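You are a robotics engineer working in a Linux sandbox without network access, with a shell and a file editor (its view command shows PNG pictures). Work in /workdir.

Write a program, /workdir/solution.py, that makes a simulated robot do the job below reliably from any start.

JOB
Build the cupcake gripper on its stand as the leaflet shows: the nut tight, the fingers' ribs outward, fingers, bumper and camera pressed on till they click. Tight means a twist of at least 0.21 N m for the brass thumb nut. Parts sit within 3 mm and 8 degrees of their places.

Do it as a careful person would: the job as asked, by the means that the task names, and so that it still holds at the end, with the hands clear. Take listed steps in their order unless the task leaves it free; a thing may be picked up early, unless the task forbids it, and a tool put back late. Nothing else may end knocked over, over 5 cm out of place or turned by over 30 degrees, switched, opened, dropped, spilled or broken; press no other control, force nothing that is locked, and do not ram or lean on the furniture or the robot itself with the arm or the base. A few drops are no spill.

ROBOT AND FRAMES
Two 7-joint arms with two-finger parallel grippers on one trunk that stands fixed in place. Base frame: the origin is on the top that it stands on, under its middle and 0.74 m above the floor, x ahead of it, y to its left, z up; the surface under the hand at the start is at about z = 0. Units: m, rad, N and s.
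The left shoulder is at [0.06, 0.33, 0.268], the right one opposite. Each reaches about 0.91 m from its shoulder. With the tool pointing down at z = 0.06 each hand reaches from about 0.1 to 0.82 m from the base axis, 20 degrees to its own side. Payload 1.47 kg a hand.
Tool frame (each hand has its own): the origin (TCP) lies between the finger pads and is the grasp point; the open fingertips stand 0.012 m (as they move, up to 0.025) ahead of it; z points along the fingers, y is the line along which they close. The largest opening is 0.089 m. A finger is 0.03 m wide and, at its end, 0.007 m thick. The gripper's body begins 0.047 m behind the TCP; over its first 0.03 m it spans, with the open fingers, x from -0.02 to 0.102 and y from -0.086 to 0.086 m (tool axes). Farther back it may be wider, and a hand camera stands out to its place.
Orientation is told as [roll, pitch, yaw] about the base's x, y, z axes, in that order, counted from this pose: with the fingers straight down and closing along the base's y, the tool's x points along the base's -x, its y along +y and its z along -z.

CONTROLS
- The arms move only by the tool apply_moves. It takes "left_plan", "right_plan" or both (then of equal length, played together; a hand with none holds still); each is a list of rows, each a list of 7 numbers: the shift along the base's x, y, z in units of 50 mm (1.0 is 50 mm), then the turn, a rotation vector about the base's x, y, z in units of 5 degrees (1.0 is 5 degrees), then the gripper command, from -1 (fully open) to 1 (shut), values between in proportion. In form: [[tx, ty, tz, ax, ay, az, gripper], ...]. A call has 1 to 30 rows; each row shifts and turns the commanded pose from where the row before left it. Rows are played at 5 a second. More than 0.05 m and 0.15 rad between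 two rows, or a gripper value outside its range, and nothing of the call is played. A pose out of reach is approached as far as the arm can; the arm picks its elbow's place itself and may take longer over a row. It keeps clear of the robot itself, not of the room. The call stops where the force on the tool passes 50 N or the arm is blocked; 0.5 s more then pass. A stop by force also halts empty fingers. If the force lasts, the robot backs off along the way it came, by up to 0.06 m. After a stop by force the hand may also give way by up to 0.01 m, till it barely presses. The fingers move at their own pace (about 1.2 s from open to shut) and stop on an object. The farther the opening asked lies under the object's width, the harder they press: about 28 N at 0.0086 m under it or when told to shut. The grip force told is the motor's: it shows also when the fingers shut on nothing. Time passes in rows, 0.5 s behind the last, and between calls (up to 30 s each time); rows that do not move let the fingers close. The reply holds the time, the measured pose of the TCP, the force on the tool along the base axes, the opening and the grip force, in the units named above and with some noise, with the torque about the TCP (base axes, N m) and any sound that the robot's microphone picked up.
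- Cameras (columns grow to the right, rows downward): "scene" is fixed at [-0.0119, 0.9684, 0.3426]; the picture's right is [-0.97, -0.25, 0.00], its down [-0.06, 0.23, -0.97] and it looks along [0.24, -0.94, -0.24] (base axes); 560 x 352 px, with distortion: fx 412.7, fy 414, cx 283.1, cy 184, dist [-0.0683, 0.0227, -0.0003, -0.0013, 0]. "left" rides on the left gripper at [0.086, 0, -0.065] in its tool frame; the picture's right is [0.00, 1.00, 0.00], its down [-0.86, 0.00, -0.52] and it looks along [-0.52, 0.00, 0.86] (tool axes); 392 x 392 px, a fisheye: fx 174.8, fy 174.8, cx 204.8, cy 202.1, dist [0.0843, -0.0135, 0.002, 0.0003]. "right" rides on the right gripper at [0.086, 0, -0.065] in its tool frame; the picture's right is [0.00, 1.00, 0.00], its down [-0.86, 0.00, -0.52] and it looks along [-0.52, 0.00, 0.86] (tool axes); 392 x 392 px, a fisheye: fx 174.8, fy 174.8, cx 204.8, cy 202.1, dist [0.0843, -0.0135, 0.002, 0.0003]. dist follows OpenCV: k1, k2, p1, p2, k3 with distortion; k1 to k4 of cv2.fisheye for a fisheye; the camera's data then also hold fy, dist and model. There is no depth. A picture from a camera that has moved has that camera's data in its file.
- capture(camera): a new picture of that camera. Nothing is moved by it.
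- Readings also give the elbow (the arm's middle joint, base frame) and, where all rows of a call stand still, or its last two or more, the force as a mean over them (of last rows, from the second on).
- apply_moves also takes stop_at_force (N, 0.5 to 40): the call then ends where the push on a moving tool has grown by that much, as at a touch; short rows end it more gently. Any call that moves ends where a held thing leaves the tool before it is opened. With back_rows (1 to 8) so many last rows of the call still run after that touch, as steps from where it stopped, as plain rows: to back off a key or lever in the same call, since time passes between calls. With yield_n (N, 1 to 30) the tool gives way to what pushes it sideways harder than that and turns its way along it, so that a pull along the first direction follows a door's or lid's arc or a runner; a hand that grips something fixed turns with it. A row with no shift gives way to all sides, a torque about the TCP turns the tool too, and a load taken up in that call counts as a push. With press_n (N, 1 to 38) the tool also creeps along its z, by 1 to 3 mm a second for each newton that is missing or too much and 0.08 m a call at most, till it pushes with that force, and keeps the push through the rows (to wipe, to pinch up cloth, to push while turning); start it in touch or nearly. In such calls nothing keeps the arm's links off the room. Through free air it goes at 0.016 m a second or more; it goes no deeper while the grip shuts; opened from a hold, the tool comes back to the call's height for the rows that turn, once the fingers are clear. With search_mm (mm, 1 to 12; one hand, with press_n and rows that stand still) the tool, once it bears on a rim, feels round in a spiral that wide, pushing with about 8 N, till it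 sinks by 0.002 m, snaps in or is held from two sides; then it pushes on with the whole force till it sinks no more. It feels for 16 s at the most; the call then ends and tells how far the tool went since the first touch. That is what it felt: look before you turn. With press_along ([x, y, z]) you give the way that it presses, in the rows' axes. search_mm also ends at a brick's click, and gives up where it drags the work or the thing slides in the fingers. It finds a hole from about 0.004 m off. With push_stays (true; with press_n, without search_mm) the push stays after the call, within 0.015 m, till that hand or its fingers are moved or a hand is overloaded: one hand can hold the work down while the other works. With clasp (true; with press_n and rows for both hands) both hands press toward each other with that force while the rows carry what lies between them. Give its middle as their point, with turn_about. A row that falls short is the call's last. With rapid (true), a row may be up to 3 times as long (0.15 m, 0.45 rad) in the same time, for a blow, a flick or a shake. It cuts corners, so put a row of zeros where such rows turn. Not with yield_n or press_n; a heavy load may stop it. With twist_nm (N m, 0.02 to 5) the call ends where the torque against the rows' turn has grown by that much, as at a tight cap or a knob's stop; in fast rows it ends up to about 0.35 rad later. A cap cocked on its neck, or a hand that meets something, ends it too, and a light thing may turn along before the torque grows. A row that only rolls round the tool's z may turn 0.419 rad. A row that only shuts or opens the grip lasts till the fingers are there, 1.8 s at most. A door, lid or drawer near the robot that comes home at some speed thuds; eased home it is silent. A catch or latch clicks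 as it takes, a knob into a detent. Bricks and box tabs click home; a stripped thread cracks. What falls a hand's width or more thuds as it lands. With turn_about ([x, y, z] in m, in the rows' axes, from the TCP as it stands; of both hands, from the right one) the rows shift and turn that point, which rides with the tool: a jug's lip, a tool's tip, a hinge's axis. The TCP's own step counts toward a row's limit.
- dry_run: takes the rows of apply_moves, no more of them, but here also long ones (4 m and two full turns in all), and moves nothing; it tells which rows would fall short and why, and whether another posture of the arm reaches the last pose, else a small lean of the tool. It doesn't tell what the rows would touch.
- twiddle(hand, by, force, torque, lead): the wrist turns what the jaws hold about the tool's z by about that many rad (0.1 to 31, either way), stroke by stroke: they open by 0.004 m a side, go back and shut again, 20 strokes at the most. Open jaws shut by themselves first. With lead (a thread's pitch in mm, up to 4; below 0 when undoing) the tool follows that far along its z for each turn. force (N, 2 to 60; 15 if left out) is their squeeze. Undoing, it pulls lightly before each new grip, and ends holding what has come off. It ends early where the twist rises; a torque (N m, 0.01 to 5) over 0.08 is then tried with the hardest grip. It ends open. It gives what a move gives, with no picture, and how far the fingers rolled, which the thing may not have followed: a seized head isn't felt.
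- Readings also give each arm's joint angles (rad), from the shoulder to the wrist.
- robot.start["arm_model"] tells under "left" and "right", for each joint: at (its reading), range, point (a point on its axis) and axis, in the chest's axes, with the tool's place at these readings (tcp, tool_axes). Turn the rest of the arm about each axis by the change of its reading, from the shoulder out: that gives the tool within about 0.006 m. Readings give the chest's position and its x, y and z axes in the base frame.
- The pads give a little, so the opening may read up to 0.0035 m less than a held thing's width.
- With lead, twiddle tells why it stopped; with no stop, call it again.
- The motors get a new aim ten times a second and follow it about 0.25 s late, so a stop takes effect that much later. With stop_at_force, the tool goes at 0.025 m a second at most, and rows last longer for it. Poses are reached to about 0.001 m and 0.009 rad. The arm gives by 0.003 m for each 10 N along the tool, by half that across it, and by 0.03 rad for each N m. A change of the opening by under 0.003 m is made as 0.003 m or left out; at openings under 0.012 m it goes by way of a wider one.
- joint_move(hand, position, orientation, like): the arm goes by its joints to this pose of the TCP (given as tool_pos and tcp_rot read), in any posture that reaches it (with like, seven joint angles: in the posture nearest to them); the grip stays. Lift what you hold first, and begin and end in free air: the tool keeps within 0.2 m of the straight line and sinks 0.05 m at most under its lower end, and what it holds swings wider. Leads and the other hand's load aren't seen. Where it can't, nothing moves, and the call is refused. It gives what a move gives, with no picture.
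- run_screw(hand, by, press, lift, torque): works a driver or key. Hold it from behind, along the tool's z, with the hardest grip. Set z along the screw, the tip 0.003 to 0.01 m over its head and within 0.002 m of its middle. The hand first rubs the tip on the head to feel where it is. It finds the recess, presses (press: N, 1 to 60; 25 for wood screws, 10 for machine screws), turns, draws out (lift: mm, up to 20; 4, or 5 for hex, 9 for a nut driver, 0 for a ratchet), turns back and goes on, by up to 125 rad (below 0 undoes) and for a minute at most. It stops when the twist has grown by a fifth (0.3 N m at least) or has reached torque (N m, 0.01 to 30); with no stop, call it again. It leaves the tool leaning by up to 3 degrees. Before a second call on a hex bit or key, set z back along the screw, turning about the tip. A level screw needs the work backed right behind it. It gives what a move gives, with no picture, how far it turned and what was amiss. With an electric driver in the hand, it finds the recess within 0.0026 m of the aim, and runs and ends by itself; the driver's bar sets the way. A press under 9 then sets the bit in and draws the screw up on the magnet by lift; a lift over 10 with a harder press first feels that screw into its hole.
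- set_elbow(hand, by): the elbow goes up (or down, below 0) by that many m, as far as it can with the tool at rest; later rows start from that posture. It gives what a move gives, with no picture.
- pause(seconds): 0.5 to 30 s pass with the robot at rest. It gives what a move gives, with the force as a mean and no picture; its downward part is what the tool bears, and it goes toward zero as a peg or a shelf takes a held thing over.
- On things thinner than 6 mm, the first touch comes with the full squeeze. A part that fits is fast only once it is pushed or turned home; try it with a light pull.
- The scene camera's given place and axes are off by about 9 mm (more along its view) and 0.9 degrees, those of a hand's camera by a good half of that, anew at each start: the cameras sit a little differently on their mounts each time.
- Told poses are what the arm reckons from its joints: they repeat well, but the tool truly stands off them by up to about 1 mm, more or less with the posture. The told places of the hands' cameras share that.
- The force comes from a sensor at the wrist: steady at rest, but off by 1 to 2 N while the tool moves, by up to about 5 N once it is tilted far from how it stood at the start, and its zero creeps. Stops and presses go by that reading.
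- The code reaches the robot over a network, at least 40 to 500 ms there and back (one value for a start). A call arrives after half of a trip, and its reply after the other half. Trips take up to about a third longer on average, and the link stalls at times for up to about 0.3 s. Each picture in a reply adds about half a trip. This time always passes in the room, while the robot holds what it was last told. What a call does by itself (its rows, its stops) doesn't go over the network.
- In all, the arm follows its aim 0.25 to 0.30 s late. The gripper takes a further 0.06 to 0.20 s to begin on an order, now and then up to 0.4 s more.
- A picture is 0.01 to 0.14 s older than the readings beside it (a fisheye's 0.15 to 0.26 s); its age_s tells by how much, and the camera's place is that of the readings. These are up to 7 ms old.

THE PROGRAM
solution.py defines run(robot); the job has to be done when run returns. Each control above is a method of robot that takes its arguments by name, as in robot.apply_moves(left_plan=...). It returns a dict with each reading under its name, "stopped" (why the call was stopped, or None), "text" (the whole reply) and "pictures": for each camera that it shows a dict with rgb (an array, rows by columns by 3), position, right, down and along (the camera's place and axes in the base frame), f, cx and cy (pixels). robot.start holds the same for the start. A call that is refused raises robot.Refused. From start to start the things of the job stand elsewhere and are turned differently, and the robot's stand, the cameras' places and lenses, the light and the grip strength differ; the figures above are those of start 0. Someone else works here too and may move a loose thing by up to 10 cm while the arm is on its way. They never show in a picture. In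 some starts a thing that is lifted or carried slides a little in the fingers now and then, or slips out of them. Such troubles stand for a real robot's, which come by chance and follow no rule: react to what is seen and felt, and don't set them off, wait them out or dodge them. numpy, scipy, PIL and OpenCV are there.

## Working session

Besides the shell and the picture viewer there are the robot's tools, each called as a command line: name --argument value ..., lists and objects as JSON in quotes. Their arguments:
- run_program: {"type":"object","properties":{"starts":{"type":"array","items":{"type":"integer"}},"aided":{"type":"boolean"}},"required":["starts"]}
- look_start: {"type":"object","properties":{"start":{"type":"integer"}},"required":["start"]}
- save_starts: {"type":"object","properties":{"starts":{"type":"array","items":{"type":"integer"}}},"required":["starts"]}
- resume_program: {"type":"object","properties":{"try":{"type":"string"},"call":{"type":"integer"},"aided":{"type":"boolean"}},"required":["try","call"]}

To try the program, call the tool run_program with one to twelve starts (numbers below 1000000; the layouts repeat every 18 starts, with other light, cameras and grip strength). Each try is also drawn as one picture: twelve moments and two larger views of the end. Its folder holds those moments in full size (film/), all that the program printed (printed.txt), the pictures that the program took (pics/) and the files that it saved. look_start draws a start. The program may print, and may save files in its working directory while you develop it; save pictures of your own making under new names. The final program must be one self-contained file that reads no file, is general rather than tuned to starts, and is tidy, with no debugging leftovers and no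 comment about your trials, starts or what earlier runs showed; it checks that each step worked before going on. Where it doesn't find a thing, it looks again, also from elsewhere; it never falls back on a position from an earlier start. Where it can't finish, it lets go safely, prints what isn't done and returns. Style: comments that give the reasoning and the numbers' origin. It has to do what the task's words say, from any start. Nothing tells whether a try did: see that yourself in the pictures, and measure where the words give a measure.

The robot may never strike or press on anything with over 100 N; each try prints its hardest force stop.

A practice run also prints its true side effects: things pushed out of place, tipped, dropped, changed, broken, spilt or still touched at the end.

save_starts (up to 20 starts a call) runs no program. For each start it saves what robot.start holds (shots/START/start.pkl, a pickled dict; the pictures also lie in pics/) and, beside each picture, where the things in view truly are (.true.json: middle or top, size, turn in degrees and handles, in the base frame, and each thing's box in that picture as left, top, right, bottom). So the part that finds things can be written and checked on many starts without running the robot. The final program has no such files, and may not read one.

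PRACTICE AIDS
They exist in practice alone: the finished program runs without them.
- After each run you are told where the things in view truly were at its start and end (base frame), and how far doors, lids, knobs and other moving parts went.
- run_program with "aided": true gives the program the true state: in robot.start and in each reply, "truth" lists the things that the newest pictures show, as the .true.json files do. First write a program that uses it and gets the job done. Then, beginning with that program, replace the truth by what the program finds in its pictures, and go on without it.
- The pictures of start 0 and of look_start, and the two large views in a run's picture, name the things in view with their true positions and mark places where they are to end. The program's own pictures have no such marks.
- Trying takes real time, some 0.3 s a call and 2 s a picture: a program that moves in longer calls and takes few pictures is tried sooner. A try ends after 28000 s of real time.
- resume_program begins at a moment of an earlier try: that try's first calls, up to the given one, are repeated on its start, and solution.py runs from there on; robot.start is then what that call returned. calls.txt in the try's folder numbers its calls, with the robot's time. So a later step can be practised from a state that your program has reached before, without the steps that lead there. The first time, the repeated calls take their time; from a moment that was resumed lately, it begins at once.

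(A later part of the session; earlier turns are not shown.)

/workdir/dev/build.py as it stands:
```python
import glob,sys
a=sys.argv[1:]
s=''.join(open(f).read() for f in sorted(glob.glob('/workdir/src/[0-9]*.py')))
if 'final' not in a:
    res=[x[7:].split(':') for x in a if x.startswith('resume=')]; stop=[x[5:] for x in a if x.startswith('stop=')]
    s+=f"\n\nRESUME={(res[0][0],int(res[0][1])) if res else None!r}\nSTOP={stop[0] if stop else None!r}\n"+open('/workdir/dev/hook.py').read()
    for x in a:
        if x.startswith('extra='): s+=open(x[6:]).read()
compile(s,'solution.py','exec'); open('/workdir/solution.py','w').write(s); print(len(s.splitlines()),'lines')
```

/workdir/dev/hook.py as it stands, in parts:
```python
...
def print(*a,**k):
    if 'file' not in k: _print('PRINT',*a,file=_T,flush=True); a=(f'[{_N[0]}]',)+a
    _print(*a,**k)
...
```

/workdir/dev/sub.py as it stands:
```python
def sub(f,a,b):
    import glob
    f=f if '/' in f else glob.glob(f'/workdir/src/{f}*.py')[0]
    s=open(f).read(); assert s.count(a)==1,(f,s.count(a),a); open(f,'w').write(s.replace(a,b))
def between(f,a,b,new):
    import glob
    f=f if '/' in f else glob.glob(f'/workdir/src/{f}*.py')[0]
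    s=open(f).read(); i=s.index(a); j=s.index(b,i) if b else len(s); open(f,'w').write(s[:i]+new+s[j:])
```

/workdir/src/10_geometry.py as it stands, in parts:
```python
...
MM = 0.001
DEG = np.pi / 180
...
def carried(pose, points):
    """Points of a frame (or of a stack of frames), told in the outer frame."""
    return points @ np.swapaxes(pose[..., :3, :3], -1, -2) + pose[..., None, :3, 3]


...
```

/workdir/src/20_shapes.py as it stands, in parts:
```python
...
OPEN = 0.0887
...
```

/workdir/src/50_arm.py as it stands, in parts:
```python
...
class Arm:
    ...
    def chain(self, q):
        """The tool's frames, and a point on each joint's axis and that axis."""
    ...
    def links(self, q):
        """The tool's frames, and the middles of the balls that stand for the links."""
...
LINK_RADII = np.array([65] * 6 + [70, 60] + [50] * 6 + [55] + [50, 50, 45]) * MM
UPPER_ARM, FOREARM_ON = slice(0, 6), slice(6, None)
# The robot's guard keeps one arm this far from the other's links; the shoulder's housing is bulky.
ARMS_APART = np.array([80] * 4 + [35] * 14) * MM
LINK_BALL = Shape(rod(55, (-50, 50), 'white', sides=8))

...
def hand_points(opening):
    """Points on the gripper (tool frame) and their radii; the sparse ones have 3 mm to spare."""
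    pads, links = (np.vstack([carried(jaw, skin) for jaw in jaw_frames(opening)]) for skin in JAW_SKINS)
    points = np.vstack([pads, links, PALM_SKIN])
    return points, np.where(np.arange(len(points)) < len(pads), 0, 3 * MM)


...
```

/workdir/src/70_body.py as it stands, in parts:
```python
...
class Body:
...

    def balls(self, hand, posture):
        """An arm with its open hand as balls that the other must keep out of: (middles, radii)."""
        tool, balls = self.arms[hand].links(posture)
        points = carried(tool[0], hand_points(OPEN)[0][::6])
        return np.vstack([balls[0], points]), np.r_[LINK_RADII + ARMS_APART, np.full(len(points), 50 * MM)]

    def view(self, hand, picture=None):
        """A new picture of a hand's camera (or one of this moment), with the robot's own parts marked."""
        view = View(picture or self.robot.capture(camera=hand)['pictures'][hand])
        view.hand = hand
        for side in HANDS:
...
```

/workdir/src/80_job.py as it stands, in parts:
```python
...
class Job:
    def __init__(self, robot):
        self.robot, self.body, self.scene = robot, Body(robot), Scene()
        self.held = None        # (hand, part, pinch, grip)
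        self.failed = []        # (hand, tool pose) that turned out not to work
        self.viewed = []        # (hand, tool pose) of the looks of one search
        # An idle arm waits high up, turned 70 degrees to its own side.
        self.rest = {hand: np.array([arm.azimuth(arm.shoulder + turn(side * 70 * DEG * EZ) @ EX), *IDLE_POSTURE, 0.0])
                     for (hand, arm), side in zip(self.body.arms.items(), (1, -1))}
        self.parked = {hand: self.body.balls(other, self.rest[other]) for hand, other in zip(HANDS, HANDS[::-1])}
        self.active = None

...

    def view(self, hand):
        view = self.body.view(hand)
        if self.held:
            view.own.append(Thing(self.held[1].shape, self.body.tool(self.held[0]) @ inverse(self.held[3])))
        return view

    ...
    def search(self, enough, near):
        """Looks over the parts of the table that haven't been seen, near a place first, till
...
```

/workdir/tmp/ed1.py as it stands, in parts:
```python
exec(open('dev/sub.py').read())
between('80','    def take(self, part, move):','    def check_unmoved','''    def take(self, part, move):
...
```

run_program --starts '[7]' --aided true

```text
start 7: the program ran to its end; ended at 180 s after 143 calls; force stops 0; side effects: none; picture: runs/017_start7/film.png
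truly, at the start (base frame, m): orange cross hub middle [0.731, -0.082, 0.008], turned 177.0 degrees; white finger mount middle [0.874, -0.057, 0.019], turned 133.0 degrees; white finger mount middle [0.664, 0.115, 0.019], turned -169.0 degrees; white finger mount middle [0.616, 0.053, 0.019], turned 16.0 degrees; white finger mount middle [0.588, 0.158, 0.019], turned -153.0 degrees; red clamp disc middle [0.419, 0.008, 0.005], turned 18.0 degrees; brass thumb nut middle [0.36, 0.133, 0.008], turned -32.0 degrees; green palm bumper middle [0.231, 0.116, 0.009], turned 93.0 degrees; black camera middle [0.54, 0.051, 0.012], turned -2.0 degrees; blue finger middle [0.569, -0.139, 0.011], turned -84.0 degrees; blue finger middle [0.493, 0.102, 0.011], turned -119.0 degrees; blue finger middle [0.271, -0.202, 0.011], turned 47.0 degrees; blue finger middle [0.469, -0.123, 0.011], turned -174.0 degrees; cupcake gripper leaflet middle [0.623, -0.301, 0.133], turned 180.0 degrees
truly, at the end (base frame, m): orange cross hub middle [0.731, -0.082, 0.008], turned 177.0 degrees; white finger mount middle [0.874, -0.057, 0.019], turned 133.0 degrees; white finger mount middle [0.664, 0.115, 0.019], turned -169.0 degrees; white finger mount middle [0.616, 0.053, 0.019], turned 16.0 degrees; white finger mount middle [0.588, 0.158, 0.019], turned -153.0 degrees; red clamp disc middle [0.419, 0.008, 0.005], turned 18.0 degrees; brass thumb nut middle [0.36, 0.133, 0.008], turned -32.0 degrees; green palm bumper middle [0.231, 0.116, 0.009], turned 93.0 degrees; black camera middle [0.54, 0.051, 0.012], turned -2.0 degrees; blue finger middle [0.569, -0.139, 0.011], turned -84.0 degrees; blue finger middle [0.493, 0.102, 0.011], turned -119.0 degrees; blue finger middle [0.271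, -0.202, 0.011], turned 47.0 degrees; blue finger middle [0.469, -0.123, 0.011], turned -174.0 degrees
['left hand would fall short: row 18, 19, 20, 21, 22, 23, 24, 25, 26, 27, 28, 29, 30 (row 18: the arm would meet the other arm; short by 0.006 m and 0.0 rad; no clear posture reaches the last pose from here; it does with the tool turned by [-0.454, 0.262, 0.0] rad about the base axes)']
```

```bash
cd /workdir; python3 - <<'E'
import pickle,re
O=pickle.load(open('runs/017_start7/guard.pkl','rb')); R={}
for hand,az,d,z,dy,txt,q,qo in O:
    m=re.search(r'\(row (\d+): (.*?);',txt[0]); v='-' if not m else f"{270-6*(int(m[1])-2)}{'' if 'other' in m[2] else '!'+m[2][-12:]}"
    R.setdefault((hand,az,d,dy),[]).append(f'{z}:{v}')
for k,v in R.items(): print(k,*v)
E
```

```text
('left', 70, 15, 0) 0.03:174 0.08:186 0.13:192 0.2:198 0.3:180
('left', 70, 15, 90) 0.03:180 0.08:186 0.13:192 0.2:222 0.3:216
('left', 70, 45, 0) 0.03:162 0.08:168 0.13:180 0.2:192 0.3:186
('left', 70, 45, 90) 0.03:168 0.08:174 0.13:180 0.2:210 0.3:216
('left', 110, 15, 0) 0.08:162 0.13:174 0.2:180
('left', 110, 45, 0) 0.08:138 0.13:138 0.2:144
('left', 150, 15, 0) 0.08:126 0.13:132 0.2:132
('left', 150, 45, 0) 0.08:120!robot's body 0.13:120 0.2:126
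('left', 40, 15, 0) 0.08:150 0.13:168 0.2:168
('left', 40, 45, 0) 0.08:180 0.13:192 0.2:198
('right', 70, 15, 0) 0.03:186 0.08:180 0.13:192 0.2:198 0.3:180
('right', 70, 15, 90) 0.03:180 0.08:186 0.13:192 0.2:222 0.3:216
('right', 70, 45, 0) 0.03:168 0.08:168 0.13:186 0.2:192 0.3:186
('right', 70, 45, 90) 0.03:168 0.08:180 0.13:186 0.2:216 0.3:216
('right', 110, 15, 0) 0.08:162 0.13:174 0.2:180
('right', 110, 45, 0) 0.08:138 0.13:138 0.2:138
('right', 150, 15, 0) 0.08:126 0.13:132 0.2:132
('right', 150, 45, 0) 0.08:120!robot's body 0.13:120 0.2:126
('right', 40, 15, 0) 0.08:150 0.13:168 0.2:162
('right', 40, 45, 0) 0.08:174 0.13:192 0.2:198
```

```bash
cd /workdir; python3 - <<'E'
import cv2,glob,numpy as np
ims=[]
for n in (0,2,4,6,7,8,9,10,11,12,15,16):
    f=glob.glob(f'shots/{n}/pics/*scene.png')[0]; im=cv2.resize(cv2.imread(f),(448,282),interpolation=cv2.INTER_AREA); cv2.putText(im,str(n),(4,20),0,0.7,(0,255,255),2); ims.append(im)
cv2.imwrite('tmp/a.png',np.vstack([np.hstack(ims[i:i+4]) for i in (0,4,8)]))
E
```

```text
(no output)
```

View /workdir/tmp/a.png

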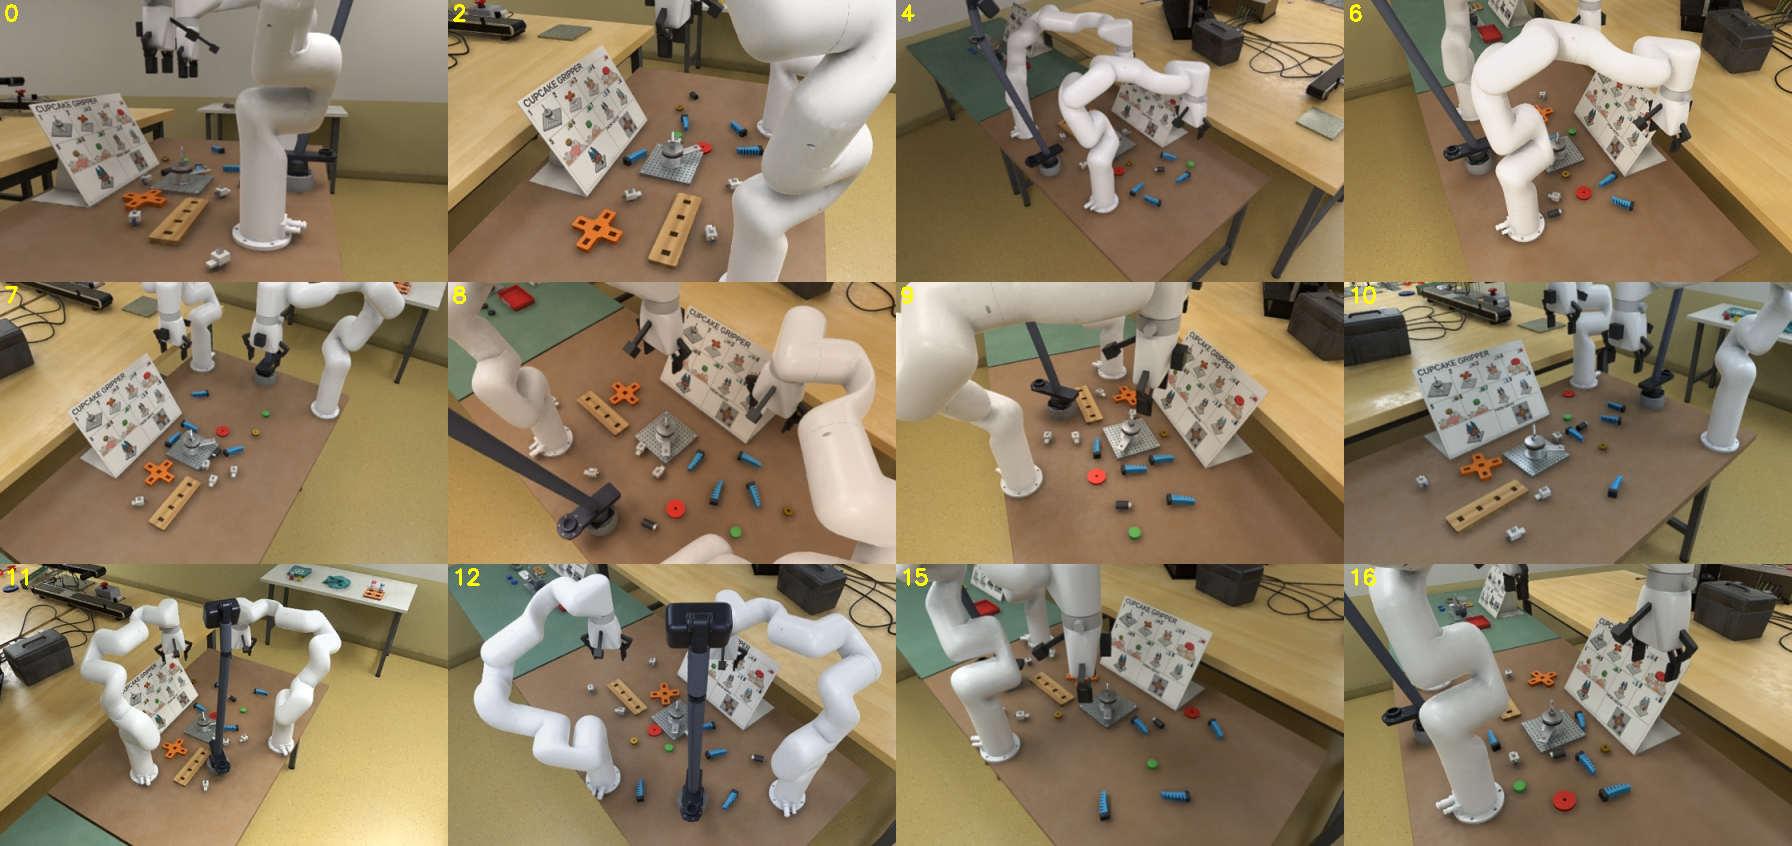

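```bash
cd /workdir; export OMP_NUM_THREADS=1; cat > tmp/e.py <<'E'
exec(open('dev/sub.py').read())
sub('50','''# The robot's guard keeps one arm this far from the other's links; the shoulder's housing is bulky.
ARMS_APART = np.array([80] * 4 + [35] * 14) * MM
''','''ARMS_APART = 30 * MM     # the robot's own guard stops an arm about this far from the other
''')
between('70','    def balls(','    def view(','''    def balls(self, hand, posture):
        """An arm with its open hand as balls that the other must keep out of: (middles, radii)."""
        arm = self.arms[hand]
        tool, balls = arm.links(posture)
        housing = balls[0, 0] + np.outer((-45 * MM, 45 * MM), arm.chain(posture)[2][0, 1])      # along the shoulder's axle
        points = carried(tool[0], hand_points(OPEN)[0][::6])
        return (np.vstack([balls[0], housing, points]),
                np.r_[LINK_RADII, LINK_RADII[:2], np.full(len(points), 15 * MM)] + ARMS_APART)

''')
sub('80','''        # An idle arm waits high up, turned 70 degrees to its own side.
''','''        # An idle arm waits high up, turned so far to its own side that its shoulder's housing is out of the way.
''')
sub('80','side * 70 * DEG','side * 135 * DEG')
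E
python3 tmp/e.py; (timeout 570 python3 dev/plantest.py 0 1 2 3 4 5 6 7 8 > tmp/p1.txt 2>&1 &  timeout 570 python3 dev/plantest.py 9 10 11 12 13 14 15 16 17 > tmp/p2.txt 2>&1; wait); cat tmp/p1.txt tmp/p2.txt
```

```text
0: hub[r] mou[rp0/9,r] mou[r] mou[l(c1.5)] mou[lp0/20(c2.9),r] dis[lp10,r] nut[r] bum[l] fin[lp1,rp1/25(C1.7),l] fin[rp1,lp1/25(C1.8),r] fin[rp1/24(C1.7),l] fin[rp1/24(C1.7),l] cam[lp0/45,l/15] 27
1: hub[r] mou[l] mou[r] mou[r] mou[rp0/9,r] dis[l] nut[l] bum[r] fin[rp1,lp1/25(C1.6),r] fin[rp1/24(C2.2),l] fin[rp1/24(C1.9),l] fin[rp1(c2.9),lp1/25(C2.0),r] cam[rp1/28,l/15] 26
2: hub[r] mou[lp2,l] mou[r] mou[r] mou[r] dis[l] nut[r] bum[l] fin[rp1,lp2/35,l] fin[rp1/24(C1.9),l] fin[lp1/24(C2.0),r] fin[rp2/45(c3.3),l] cam[rp0/45,l/15] 22
3: hub[r] mou[r] mou[r] mou[r] mou[l] dis[l] nut[l] bum[lp4,r] fin[rp1,lp2/35(c1.8),l] fin[lp1,rp1/25(C2.1),l] fin[lp1/24(C1.8),l] fin[lp1/24(C2.1),l] cam[lp0/24,l/15] 27
4: hub[r] mou[lp0/20,r] mou[lp2,l] mou[l] mou[r] dis[l] nut[l] bum[r] fin[rp1/24(C2.5),l] fin[rp1/24(c2.8)(C2.2),l] fin[rp1/24(c3.2)(C2.2),l] fin[rp1(c2.9),lp1/25(C1.6),r] cam[lp0/45(c1.9),l/15] 22
5: hub[r] mou[l] mou[rp2/9,r] mou[l] mou[l(c3.2)] dis[l] nut[lp2/9(t6),l] bum[l] fin[lp1/24(C2.0),r] fin[lp1/24(C2.0),l] fin[lp1/24(C2.0),r] fin[rp1/24(c3.1)(C1.8),l] cam[rp11/28(c2.4),l/15] 31
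6: hub[r] mou[lp2,r] mou[rp0/34(c2.7),r] mou[rp0/9,l] mou[l] dis[l] nut[l] bum[l] fin[rp3/9,lp1/25(C1.7),r] fin[rp2/65(c1.6),l] fin[lp1/24(C2.1),r] fin[lp1/24(c1.7)(C2.2),l] cam[rp0/45(C1.8),l/15] 28
7: hub[r] mou[r] mou[l] mou[l] mou[rp2/45(c1.9),l] dis[r] nut[r] bum[r] fin[lp2/55(c1.8),r] fin[lp1,rp1/25(C2.3),r] fin[rp1/24(C1.6),l] fin[lp1/24(C2.2),l] cam[rp12/9,lp0/45,r/15] 27
8: hub[r] mou[rp0,r] mou[l] mou[r] mou[lp0/20(c3.0),r] dis[l] nut[r] bum[l] fin[lp1/24(C1.9),r] fin[rp1/24(C2.1),l] fin[rp1/24(C2.1),l] fin[rp1/24(c1.9)(C1.7),l] cam[lp11/28,l/15] 23
9: hub[r] mou[r] mou[l] mou[rp0,r] mou[lp0/9(c2.1)(C1.7),r] dis[l] nut[r] bum[r] fin[lp1,rp1/25(C2.5),l] fin[rp1/24(C2.4),l] fin[rp1/24(C2.4),l] fin[rp1/24(C2.4),l] cam[rp0/45(c1.9),l/15] 28
10: hub[r] mou[lp0/9,l] mou[l] mou[lp0/20(c2.1),r] mou[rp2/45(c2.5),l] dis[lp0/20(t10),l] nut[r] bum[l] fin[rp1/24(C2.2),r] fin[rp1/24(C1.7),l] fin[lp1/24,l] fin[lp1/24,l] cam[lp0/45,r/15] 37
11: hub[r] mou[lp2(C1.6),l] mou[l] mou[l] mou[lp0/45(c1.7)(C2.4)(t39),r] dis[l] nut[r] bum[l] fin[lp1,rp1/25(C2.2),l] fin[lp1/24(C1.8),l] fin[lp1/24(C2.2),l] fin[rp1/24(C2.1),l] cam[rp0/45(c2.1),l/15] 62
12: hub[r] mou[l] mou[l(c1.5)] mou[l] mou[l] dis[r] nut[r] bum[r] fin[lp1,rp1/25(C3.4),l] fin[lp1/24(C2.2),r] fin[rp2/55,l] fin[lp1(c1.7),lp1/25(C2.3),r(C2.4)] cam[lp0/45(c2.0),r/15] 30
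13: hub[r] mou[rp2,r] mou[r] mou[r] mou[l] dis[r] nut[l] bum[l] fin[lp1,rp1/25(C1.8),r] fin[lp1/24(C2.0),l] fin[rp1/24(C1.8),l] fin[lp2/34(c2.5),l] cam[rp0/24,l/15] 22
14: hub[r] mou[l] mou[l] mou[rp0/34(c1.6),r] mou[r] dis[l] nut[r] bum[r] fin[rp1/24(C1.6),r] fin[rp1/24(C1.6),r] fin[lp1/24(C2.0),r] fin[lp1,rp1/25(c2.0)(C2.4),r(c2.3)] cam[rp1/28,l/15] 22
15: hub[r] mou[lp0/20,r(c1.7)] mou[rp0/20(c2.9),r(c1.6)] mou[rp0/9(c2.4),r(c1.6)] mou[r(c1.5)] dis[r] nut[l] bum[r] fin[rp1/24(C2.2),l] fin[rp1/10(C1.6),lp2/45(c1.8),r] fin[rp1/24(c1.6)(C2.2),l] fin[rp1/24(c1.8)(C2.2),l] cam[rp0/34(c1.5)(C1.7),l/15] 26
16: hub[l] mou[lp0/9(c1.7),l] mou[rp0/20(c3.0),l] mou[r] mou[r] dis[rp0/9(c2.1),l] nut[r] bum[rp0/35(c3.0)(t6),l] fin[rp1/10,lp2/35,l] fin[rp1/24,r] fin[rp1/24(C1.7),r] fin[rp1/24(C2.1),r(c2.2)] cam[rp0/45(c2.6),l/15(c1.6)] 36
17: hub[r] mou[rp0/9(c1.8),r] mou[r] mou[l] mou[lp0/34(c2.9),r] dis[r] nut[r] bum[l] fin[lp1/24(C2.0),r] fin[lp1/24(C2.0),r] fin[lp1,lp1/25(C2.0),r] fin[lp1/24(C2.0),r] cam[rp0/55(c3.1)(t26),l/15] 52
```

```bash
cd /workdir; python3 dev/build.py; cat > dev/sum.sh <<'E'
#!/bin/bash
for d in /workdir/runs/$1*; do echo "== $(basename $d) $(grep -c 'search=' $d/trace.txt) searches; $(grep -c 'out of reach\|REFUSED' $d/trace.txt) short"; cut -c1-${W:-150} $d/printed.txt | sed 's/Trying again: //' | tr '\n' ' '; echo; done
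E
chmod +x dev/sum.sh
```

```text
2160 lines
```

run_program --starts '[0,3,10,11,12,13,14,15,16,17]' --aided true

```text
start 0: the program ran to its end; ended at 1317 s after 632 calls; force stops 0; side effects: none; picture: runs/018_start0/film.png
truly, at the start (base frame, m): orange cross hub middle [0.393, 0.222, 0.008], turned 82.0 degrees; white finger mount middle [0.118, 0.465, 0.019], turned -123.0 degrees; white finger mount middle [0.351, 0.345, 0.019], turned 111.0 degrees; white finger mount middle [0.454, 0.088, 0.019], turned 90.0 degrees; white finger mount middle [0.196, 0.14, 0.019], turned 57.0 degrees; red clamp disc middle [0.116, -0.035, 0.005], turned -21.0 degrees; brass thumb nut middle [0.506, -0.17, 0.008], turned 98.0 degrees; green palm bumper middle [0.423, -0.167, 0.009], turned 175.0 degrees; black camera middle [0.429, -0.019, 0.012], turned -115.0 degrees; blue finger middle [0.129, 0.041, 0.011], turned -88.0 degrees; blue finger middle [0.351, -0.359, 0.011], turned 60.0 degrees; blue finger middle [0.33, -0.051, 0.011], turned -160.0 degrees; blue finger middle [0.216, -0.102, 0.011], turned 107.0 degrees; cupcake gripper leaflet middle [0.608, 0.083, 0.133], turned -90.0 degrees; parts board middle [0.25, 0.305, 0.008], turned -90.0 degrees
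truly, at the end (base frame, m): orange cross hub middle [0.34, 0.07, 0.074], turned 89.0 degrees; white finger mount middle [0.299, 0.071, 0.087], turned -180.0 degrees; white finger mount middle [0.34, 0.028, 0.087], turned -91.0 degrees; white finger mount middle [0.341, 0.111, 0.087], turned 89.0 degrees; white finger mount middle [0.382, 0.07, 0.087], turned -1.0 degrees; red clamp disc middle [0.34, 0.071, 0.091], turned -16.0 degrees; brass thumb nut middle [0.34, 0.07, 0.104], turned 104.0 degrees; green palm bumper middle [0.34, 0.07, 0.123], turned -166.0 degrees; black camera middle [0.284, 0.014, 0.062], turned -5.0 degrees; blue finger middle [0.383, 0.07, 0.136], turned 0.0 degrees; blue finger middle [0.341, 0.112, 0.136], turned 89.0 degrees; blue finger middle [0.34, 0.027, 0.136], turned -91.0 degrees; blue finger middle [0.298, 0.071, 0.136], turned 180.0 degrees
[97] Trying again: the mount is not where it was.
[373] Trying again: the finger has slid by 6 mm in the jaws.
[625] The gripper is built.
[631] calls 631 pics 92 cpu 77

start 3: the program ran to its end; ended at 1123 s after 568 calls; force stops 0; side effects: none; picture: runs/018_start3/film.png
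truly, at the start (base frame, m): orange cross hub middle [0.407, 0.241, 0.008], turned 105.0 degrees; white finger mount middle [0.266, 0.167, 0.019], turned 22.0 degrees; white finger mount middle [0.41, 0.389, 0.019], turned -117.0 degrees; white finger mount middle [0.104, 0.133, 0.019], turned -178.0 degrees; white finger mount middle [0.18, 0.076, 0.019], turned -159.0 degrees; red clamp disc middle [0.248, -0.075, 0.005], turned 20.0 degrees; brass thumb nut middle [0.424, -0.03, 0.008], turned 177.0 degrees; green palm bumper middle [0.123, -0.016, 0.009], turned 80.0 degrees; black camera middle [0.224, 0.014, 0.012], turned -171.0 degrees; blue finger middle [0.212, -0.158, 0.011], turned 64.0 degrees; blue finger middle [0.436, -0.142, 0.011], turned -111.0 degrees; blue finger middle [0.458, 0.069, 0.011], turned -42.0 degrees; blue finger middle [0.34, -0.079, 0.011], turned -179.0 degrees; cupcake gripper leaflet middle [0.609, 0.07, 0.133], turned -90.0 degrees; parts board middle [0.25, 0.305, 0.008], turned -90.0 degrees
truly, at the end (base frame, m): orange cross hub middle [0.34, 0.07, 0.074], turned 91.0 degrees; white finger mount middle [0.382, 0.071, 0.087], turned 1.0 degrees; white finger mount middle [0.341, 0.028, 0.087], turned -89.0 degrees; white finger mount middle [0.339, 0.112, 0.087], turned 92.0 degrees; white finger mount middle [0.299, 0.068, 0.087], turned -178.0 degrees; red clamp disc middle [0.34, 0.07, 0.091], turned 34.0 degrees; brass thumb nut middle [0.34, 0.07, 0.104], turned 162.0 degrees; green palm bumper middle [0.34, 0.07, 0.123], turned 66.0 degrees; black camera middle [0.284, 0.014, 0.062], turned 135.0 degrees; blue finger middle [0.339, 0.113, 0.136], turned 91.0 degrees; blue finger middle [0.298, 0.068, 0.136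], turned -179.0 degrees; blue finger middle [0.383, 0.071, 0.136], turned 1.0 degrees; blue finger middle [0.341, 0.027, 0.136], turned -88.0 degrees
[130] Trying again: the mount is not where it was.
[560] The gripper is built.
[567] calls 567 pics 83 cpu 71

start 10: the program ran to its end; ended at 615 s after 301 calls; force stops 0; side effects: none; picture: runs/018_start10/film.png
truly, at the start (base frame, m): orange cross hub middle [0.73, -0.107, 0.008], turned 162.0 degrees; white finger mount middle [0.675, 0.125, 0.019], turned 172.0 degrees; white finger mount middle [0.9, -0.154, 0.019], turned 87.0 degrees; white finger mount middle [0.46, -0.061, 0.019], turned 77.0 degrees; white finger mount middle [0.818, 0.188, 0.019], turned -7.0 degrees; red clamp disc middle [0.19, -0.291, 0.005], turned 53.0 degrees; brass thumb nut middle [0.382, 0.079, 0.008], turned 57.0 degrees; green palm bumper middle [0.334, -0.143, 0.009], turned 175.0 degrees; black camera middle [0.341, -0.059, 0.012], turned -174.0 degrees; blue finger middle [0.502, 0.236, 0.011], turned -59.0 degrees; blue finger middle [0.143, -0.07, 0.011], turned 17.0 degrees; blue finger middle [0.233, -0.017, 0.011], turned 35.0 degrees; blue finger middle [0.396, -0.036, 0.011], turned -177.0 degrees; cupcake gripper leaflet middle [0.572, -0.312, 0.133], turned -180.0 degrees
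truly, at the end (base frame, m): orange cross hub middle [0.57, -0.04, 0.074], turned 180.0 degrees; white finger mount middle [0.57, 0.001, 0.087], turned 90.0 degrees; white finger mount middle [0.9, -0.154, 0.019], turned 87.0 degrees; white finger mount middle [0.529, -0.04, 0.087], turned -180.0 degrees; white finger mount middle [0.612, -0.04, 0.087], turned 0.0 degrees; red clamp disc middle [0.19, -0.291, 0.005], turned 53.0 degrees; brass thumb nut middle [0.382, 0.079, 0.008], turned 57.0 degrees; green palm bumper middle [0.334, -0.143, 0.009], turned 175.0 degrees; black camera middle [0.341, -0.059, 0.012], turned -174.0 degrees; blue finger middle [0.502, 0.236, 0.011], turned -59.0 degrees; blue finger middle [0.143, -0.07, 0.011], turned 17.0 degrees; blue finger middle [0.233, -0.017, 0.011], turned 35.0 degrees; blue finger middle [0.396, -0.036, 0.011], turned -177.0 degrees
[138] Trying again: the mount is not where it was.
[201] Trying again: the hand touched something on its way in.
[204] Trying again: the mount is not where it was.
[210] Trying again: the hand touched something on its way in.
[215] Trying again: the hand touched something on its way in.
[223] Trying again: the hand touched something on its way in.
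[227] Trying again: no untried grip is left for the mount.
[235] Trying again: the hand touched something on its way in.
[243] Trying again: the hand touched something on its way in.
[250] Trying again: the hand touched something on its way in.
[256] Trying again: the hand touched something on its way in.
[260] Trying again: no untried grip is left for the mount.
[269] Trying again: the hand touched something on its way in.
[272] Trying again: the mount is not where it was.
[280] Trying again: the hand touched something on its way in.
[287] Trying again: the hand touched something on its way in.
[294] Trying again: the hand touched something on its way in.
[294] Not finished: the mount would not go into its place.
[301] calls 301 pics 65 cpu 143

start 11: the program ran to its end; ended at 2454 s after 951 calls; force stops 0; side effects: none; picture: runs/018_start11/film.png
truly, at the start (base frame, m): orange cross hub middle [0.161, 0.173, 0.008], turned 51.0 degrees; white finger mount middle [-0.092, 0.079, 0.019], turned -14.0 degrees; white finger mount middle [0.13, -0.069, 0.019], turned -108.0 degrees; white finger mount middle [0.129, -0.162, 0.019], turned -62.0 degrees; white finger mount middle [0.184, -0.035, 0.019], turned -53.0 degrees; red clamp disc middle [0.337, -0.066, 0.005], turned 100.0 degrees; brass thumb nut middle [0.66, -0.021, 0.008], turned 98.0 degrees; green palm bumper middle [0.338, -0.223, 0.009], turned 27.0 degrees; black camera middle [0.443, -0.193, 0.012], turned 23.0 degrees; blue finger middle [0.221, -0.121, 0.011], turned 169.0 degrees; blue finger middle [0.561, -0.159, 0.011], turned -48.0 degrees; blue finger middle [0.454, -0.364, 0.011], turned -27.0 degrees; blue finger middle [0.414, -0.008, 0.011], turned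 -49.0 degrees; cupcake gripper leaflet middle [0.452, 0.197, 0.133], turned -45.0 degrees
truly, at the end (base frame, m): orange cross hub middle [0.261, 0.007, 0.074], turned 43.0 degrees; white finger mount middle [0.233, 0.038, 0.087], turned 133.0 degrees; white finger mount middle [0.29, -0.024, 0.087], turned -47.0 degrees; white finger mount middle [0.292, 0.035, 0.087], turned 43.0 degrees; white finger mount middle [0.231, -0.022, 0.087], turned -137.0 degrees; red clamp disc middle [0.261, 0.007, 0.091], turned 102.0 degrees; brass thumb nut middle [0.262, 0.007, 0.104], turned 89.0 degrees; green palm bumper middle [0.262, 0.007, 0.123], turned 26.0 degrees; black camera middle [0.262, -0.072, 0.062], turned 28.0 degrees; blue finger middle [0.232, 0.038, 0.136], turned 133.0 degrees; blue finger middle [0.231, -0.023, 0.136], turned -138.0 degrees; blue finger middle [0.293, 0.036, 0.136], turned 43.0 degrees; blue finger middle [0.29, -0.024, 0.136], turned -47.0 degrees
[379] Trying again: the right arm stopped on its way: stopped (right hand): the held thing left the tool; the commanded pose is now the measured one.
[395] Trying again: the mount is not where it was.
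[467] Trying again: the mount has slid by 5 mm in the jaws.
[527] Trying again: the mount is not where it was.
[893] Trying again: the camera is not where it was.
[944] The gripper is built.
[950] calls 950 pics 138 cpu 345

start 12: the program ran to its end; ended at 1411 s after 674 calls; force stops 0; side effects: none; picture: runs/018_start12/film.png
truly, at the start (base frame, m): orange cross hub middle [0.495, 0.158, 0.008], turned 102.0 degrees; white finger mount middle [0.49, 0.488, 0.019], turned -155.0 degrees; white finger mount middle [0.374, 0.328, 0.019], turned -97.0 degrees; white finger mount middle [0.692, 0.241, 0.019], turned 170.0 degrees; white finger mount middle [0.282, 0.031, 0.019], turned -127.0 degrees; red clamp disc middle [0.297, 0.175, 0.005], turned 33.0 degrees; brass thumb nut middle [0.232, 0.246, 0.008], turned -56.0 degrees; green palm bumper middle [0.216, 0.107, 0.009], turned -168.0 degrees; black camera middle [0.2, -0.23, 0.012], turned 80.0 degrees; blue finger middle [0.33, -0.027, 0.011], turned -158.0 degrees; blue finger middle [0.022, 0.188, 0.011], turned 106.0 degrees; blue finger middle [0.016, -0.131, 0.011], turned -112.0 degrees; blue finger middle [0.209, -0.074, 0.011], turned 28.0 degrees; cupcake gripper leaflet middle [0.551, -0.098, 0.133], turned -135.0 degrees; parts board middle [0.463, 0.322, 0.008], turned -135.0 degrees
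truly, at the end (base frame, m): orange cross hub middle [0.361, 0.092, 0.074], turned 135.0 degrees; white finger mount middle [0.332, 0.063, 0.087], turned -135.0 degrees; white finger mount middle [0.332, 0.121, 0.087], turned 135.0 degrees; white finger mount middle [0.391, 0.062, 0.087], turned -45.0 degrees; red clamp disc middle [0.361, 0.092, 0.091], turned 3.0 degrees; brass thumb nut middle [0.361, 0.092, 0.104], turned -138.0 degrees; green palm bumper middle [0.361, 0.092, 0.123], turned 161.0 degrees; black camera middle [0.281, 0.092, 0.062], turned -6.0 degrees; blue finger middle [0.332, 0.122, 0.136], turned 136.0 degrees; blue finger middle [0.391, 0.062, 0.136], turned -45.0 degrees; blue finger middle [0.332, 0.062, 0.136], turned -134.0 degrees; blue finger middle [0.391, 0.123, 0.136], turned 45.0 degrees
[205] Trying again: the nut did not go home.
[251] Trying again: the bumper is not where it was.
[267] Trying again: the bumper slid off its place.
[356] Trying again: the finger is not where it was.
[432] Trying again: the arm fell short.
[442] Trying again: the arm fell short.
[488] Trying again: the finger is not where it was.
[617] Trying again: the camera is not where it was.
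[649] Trying again: the camera is not where it was.
[666] The gripper is built.
[671] calls 671 pics 97 cpu 137

start 13: the program ran to its end; ended at 1570 s after 757 calls; force stops 0; side effects: none; picture: runs/018_start13/film.png
truly, at the start (base frame, m): orange cross hub middle [0.397, 0.107, 0.008], turned -42.0 degrees; white finger mount middle [0.334, 0.277, 0.019], turned 19.0 degrees; white finger mount middle [0.541, 0.256, 0.019], turned -89.0 degrees; white finger mount middle [0.177, 0.175, 0.019], turned -5.0 degrees; white finger mount middle [0.428, -0.031, 0.019], turned 65.0 degrees; red clamp disc middle [0.571, -0.363, 0.005], turned 99.0 degrees; brass thumb nut middle [0.296, -0.234, 0.008], turned -95.0 degrees; green palm bumper middle [0.411, -0.287, 0.009], turned -170.0 degrees; black camera middle [0.23, 0.002, 0.012], turned 175.0 degrees; blue finger middle [0.202, -0.109, 0.011], turned 61.0 degrees; blue finger middle [0.399, -0.183, 0.011], turned 19.0 degrees; blue finger middle [0.329, -0.151, 0.011], turned -147.0 degrees; blue finger middle [0.15, -0.232, 0.011], turned -135.0 degrees; cupcake gripper leaflet middle [0.609, -0.03, 0.133], turned -90.0 degrees; parts board middle [0.25, 0.205, 0.008], turned -90.0 degrees
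truly, at the end (base frame, m): orange cross hub middle [0.34, -0.03, 0.074], turned -89.0 degrees; white finger mount middle [0.341, -0.072, 0.087], turned -88.0 degrees; white finger mount middle [0.298, -0.031, 0.087], turned -179.0 degrees; white finger mount middle [0.382, -0.028, 0.087], turned 1.0 degrees; white finger mount middle [0.339, 0.011, 0.087], turned 91.0 degrees; red clamp disc middle [0.34, -0.03, 0.091], turned 138.0 degrees; brass thumb nut middle [0.34, -0.03, 0.104], turned -121.0 degrees; green palm bumper middle [0.34, -0.03, 0.123], turned -156.0 degrees; black camera middle [0.284, -0.086, 0.062], turned 78.0 degrees; blue finger middle [0.341, -0.073, 0.136], turned -89.0 degrees; blue finger middle [0.297, -0.031, 0.136], turned -179.0 degrees; blue finger middle [0.383, -0.028, 0.136], turned 1.0 degrees; blue finger middle [0.339, 0.012, 0.136], turned 91.0 degrees
[322] Trying again: the jaws shut to 0.0 mm on the disc.
[357] Trying again: the nut is not where it was.
[365] Trying again: the nut is not where it was.
[369] Trying again: the nut is not where it was.
[650] Trying again: the camera is not where it was.
[661] Trying again: the hand touched something on its way in.
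[680] Trying again: the hand touched something on its way in.
[751] The gripper is built.
[756] calls 756 pics 116 cpu 132

start 14: the program ran to its end; ended at 298 s after 161 calls; force stops 0; side effects: none; picture: runs/018_start14/film.png
truly, at the start (base frame, m): orange cross hub middle [0.391, 0.194, 0.008], turned 143.0 degrees; white finger mount middle [0.094, 0.015, 0.019], turned 59.0 degrees; white finger mount middle [0.173, 0.157, 0.019], turned -53.0 degrees; white finger mount middle [0.156, -0.024, 0.019], turned 95.0 degrees; white finger mount middle [0.233, -0.088, 0.019], turned 134.0 degrees; red clamp disc middle [0.259, -0.255, 0.005], turned -26.0 degrees; brass thumb nut middle [0.379, -0.537, 0.008], turned 56.0 degrees; green palm bumper middle [0.443, -0.355, 0.009], turned -137.0 degrees; black camera middle [0.122, -0.098, 0.012], turned 88.0 degrees; blue finger middle [0.45, -0.201, 0.011], turned 0.0 degrees; blue finger middle [0.143, -0.223, 0.011], turned -27.0 degrees; blue finger middle [0.449, -0.106, 0.011], turned 156.0 degrees; blue finger middle [0.357, -0.301, 0.011], turned -124.0 degrees; cupcake gripper leaflet middle [0.605, -0.101, 0.133], turned -87.0 degrees; parts board middle [0.25, 0.105, 0.008], turned -90.0 degrees
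truly, at the end (base frame, m): orange cross hub middle [0.34, -0.13, 0.074], turned 92.0 degrees; white finger mount middle [0.064, 0.039, 0.012], turned 72.0 degrees; white finger mount middle [0.382, -0.129, 0.087], turned 0.0 degrees; white finger mount middle [0.298, -0.131, 0.087], turned -179.0 degrees; white finger mount middle [0.339, -0.089, 0.087], turned 91.0 degrees; red clamp disc middle [0.259, -0.255, 0.005], turned -26.0 degrees; brass thumb nut middle [0.379, -0.537, 0.008], turned 56.0 degrees; green palm bumper middle [0.443, -0.355, 0.009], turned -137.0 degrees; black camera middle [0.122, -0.098, 0.012], turned 88.0 degrees; blue finger middle [0.45, -0.201, 0.011], turned 0.0 degrees; blue finger middle [0.143, -0.223, 0.011], turned -27.0 degrees; blue finger middle [0.449, -0.106, 0.011], turned 156.0 degrees; blue finger middle [0.357, -0.301, 0.011], turned -124.0 degrees
[96] Trying again: the mount is not where it was.
[130] Trying again: the mount is no longer held as it was.
[157] Not finished: no mount was found that a hand can take.
[161] calls 161 pics 31 cpu 35

start 15: the program ran to its end; ended at 1901 s after 854 calls; force stops 0; side effects: none; picture: runs/018_start15/film.png
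truly, at the start (base frame, m): orange cross hub middle [0.288, 0.044, 0.008], turned 176.0 degrees; white finger mount middle [0.1, -0.198, 0.019], turned -172.0 degrees; white finger mount middle [0.138, 0.207, 0.019], turned 90.0 degrees; white finger mount middle [0.045, 0.141, 0.019], turned -59.0 degrees; white finger mount middle [0.019, -0.183, 0.019], turned -98.0 degrees; red clamp disc middle [0.71, -0.155, 0.005], turned -146.0 degrees; brass thumb nut middle [0.226, -0.184, 0.008], turned -118.0 degrees; green palm bumper middle [0.549, -0.393, 0.009], turned 172.0 degrees; black camera middle [0.581, -0.217, 0.012], turned 129.0 degrees; blue finger middle [0.607, -0.508, 0.011], turned -86.0 degrees; blue finger middle [0.518, -0.231, 0.011], turned 41.0 degrees; blue finger middle [0.782, -0.242, 0.011], turned 21.0 degrees; blue finger middle [0.405, -0.537, 0.011], turned -167.0 degrees; cupcake gripper leaflet middle [0.571, 0.072, 0.133], turned -45.0 degrees; parts board middle [0.173, -0.032, 0.008], turned -45.0 degrees
truly, at the end (base frame, m): orange cross hub middle [0.403, -0.134, 0.074], turned 135.0 degrees; white finger mount middle [0.374, -0.163, 0.087], turned -135.0 degrees; white finger mount middle [0.432, -0.164, 0.087], turned -45.0 degrees; white finger mount middle [0.374, -0.105, 0.087], turned 135.0 degrees; red clamp disc middle [0.403, -0.134, 0.091], turned -65.0 degrees; brass thumb nut middle [0.403, -0.134, 0.104], turned -119.0 degrees; green palm bumper middle [0.403, -0.134, 0.123], turned -163.0 degrees; black camera middle [0.403, -0.214, 0.062], turned -86.0 degrees; blue finger middle [0.433, -0.165, 0.136], turned -45.0 degrees; blue finger middle [0.373, -0.105, 0.136], turned 135.0 degrees; blue finger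 middle [0.433, -0.104, 0.136], turned 45.0 degrees; blue finger middle [0.373, -0.164, 0.136], turned -134.0 degrees; scrap tray middle [-0.332, 0.672, 0.015], turned -45.0 degrees
[70] Trying again: the hub is no longer held as it was.
[244] Trying again: the mount has slid by 5 mm in the jaws.
[282] Trying again: the mount did not go home.
[300] Trying again: the mount is no longer held as it was.
[425] Trying again: the nut is no longer held as it was.
[537] Trying again: the finger has slid by 21 mm in the jaws.
[621] Trying again: the finger is not where it was.
[798] Trying again: the left arm stopped on its way: stopped in row 13 (left hand): the held thing left the tool; the commanded pose is now the measured one.
[847] The gripper is built.
[850] calls 850 pics 119 cpu 124

start 16: the program ran to its end; ended at 1275 s after 638 calls; force stops 0; side effects: none; picture: runs/018_start16/film.png
truly, at the start (base frame, m): orange cross hub middle [0.447, 0.127, 0.008], turned -170.0 degrees; white finger mount middle [0.188, 0.138, 0.019], turned -18.0 degrees; white finger mount middle [0.138, 0.016, 0.019], turned 88.0 degrees; white finger mount middle [0.337, 0.22, 0.019], turned -100.0 degrees; white finger mount middle [0.186, -0.247, 0.019], turned -95.0 degrees; red clamp disc middle [0.245, -0.433, 0.005], turned 115.0 degrees; brass thumb nut middle [0.434, -0.335, 0.008], turned -132.0 degrees; green palm bumper middle [0.165, -0.341, 0.009], turned 14.0 degrees; black camera middle [0.302, -0.287, 0.012], turned -103.0 degrees; blue finger middle [0.367, -0.473, 0.011], turned 89.0 degrees; blue finger middle [0.441, -0.188, 0.011], turned -11.0 degrees; blue finger middle [0.156, -0.138, 0.011], turned -174.0 degrees; blue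 finger middle [0.356, -0.358, 0.011], turned 8.0 degrees; cupcake gripper leaflet middle [0.59, -0.182, 0.133], turned -90.0 degrees; parts board middle [0.25, 0.055, 0.008], turned -90.0 degrees
truly, at the end (base frame, m): orange cross hub middle [0.34, -0.18, 0.074], turned 178.0 degrees; white finger mount middle [0.342, -0.138, 0.087], turned 88.0 degrees; white finger mount middle [0.382, -0.181, 0.087], turned -1.0 degrees; white finger mount middle [0.34, -0.221, 0.087], turned -92.0 degrees; white finger mount middle [0.299, -0.178, 0.087], turned 178.0 degrees; red clamp disc middle [0.34, -0.18, 0.091], turned -144.0 degrees; brass thumb nut middle [0.34, -0.18, 0.104], turned -120.0 degrees; green palm bumper middle [0.34, -0.18, 0.123], turned 29.0 degrees; black camera middle [0.284, -0.236, 0.062], turned 92.0 degrees; blue finger middle [0.298, -0.178, 0.136], turned 179.0 degrees; blue finger middle [0.339, -0.222, 0.136], turned -91.0 degrees; blue finger middle [0.342, -0.137, 0.136], turned 88.0 degrees; blue finger middle [0.383, -0.181, 0.136], turned -2.0 degrees
[288] Trying again: the arm fell short.
[445] Trying again: the finger is not where it was.
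[630] The gripper is built.
[636] calls 636 pics 93 cpu 105

start 17: the program ran to its end; ended at 1472 s after 652 calls; force stops 0; side effects: none; picture: runs/018_start17/film.png
truly, at the start (base frame, m): orange cross hub middle [0.346, 0.283, 0.008], turned -117.0 degrees; white finger mount middle [0.075, 0.142, 0.019], turned -25.0 degrees; white finger mount middle [0.344, 0.423, 0.019], turned 31.0 degrees; white finger mount middle [0.138, 0.185, 0.019], turned 93.0 degrees; white finger mount middle [0.103, 0.433, 0.019], turned 29.0 degrees; red clamp disc middle [0.355, -0.122, 0.005], turned -151.0 degrees; brass thumb nut middle [0.229, 0.002, 0.008], turned -169.0 degrees; green palm bumper middle [0.2, -0.061, 0.009], turned 157.0 degrees; black camera middle [0.016, -0.122, 0.012], turned -158.0 degrees; blue finger middle [0.262, -0.212, 0.011], turned 63.0 degrees; blue finger middle [0.123, -0.054, 0.011], turned -56.0 degrees; blue finger middle [0.418, 0.032, 0.011], turned -1.0 degrees; blue finger middle [0.301, -0.021, 0.011], turned -18.0 degrees; cupcake gripper leaflet middle [0.559, 0.12, 0.133], turned -90.0 degrees; parts board middle [0.2, 0.355, 0.008], turned -90.0 degrees
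truly, at the end (base frame, m): orange cross hub middle [0.29, 0.12, 0.074], turned -92.0 degrees; white finger mount middle [0.289, 0.079, 0.087], turned -92.0 degrees; white finger mount middle [0.332, 0.119, 0.087], turned -2.0 degrees; white finger mount middle [0.292, 0.162, 0.087], turned 88.0 degrees; white finger mount middle [0.249, 0.122, 0.087], turned -179.0 degrees; red clamp disc middle [0.29, 0.12, 0.091], turned -147.0 degrees; brass thumb nut middle [0.29, 0.12, 0.104], turned 160.0 degrees; green palm bumper middle [0.29, 0.12, 0.123], turned 171.0 degrees; black camera middle [0.234, 0.064, 0.062], turned -132.0 degrees; blue finger middle [0.248, 0.122, 0.136], turned 178.0 degrees; blue finger middle [0.292, 0.162, 0.136], turned 88.0 degrees; blue finger middle [0.333, 0.119, 0.136], turned -2.0 degrees; blue finger middle [0.289, 0.078, 0.136], turned -93.0 degrees
[108] Trying again: the mount is no longer held as it was.
[172] Trying again: the mount is not where it was.
[258] Trying again: the right arm stopped on its way: stopped (right hand): the held thing left the tool; the commanded pose is now the measured one.
[647] The gripper is built.
[652] calls 652 pics 92 cpu 116
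```

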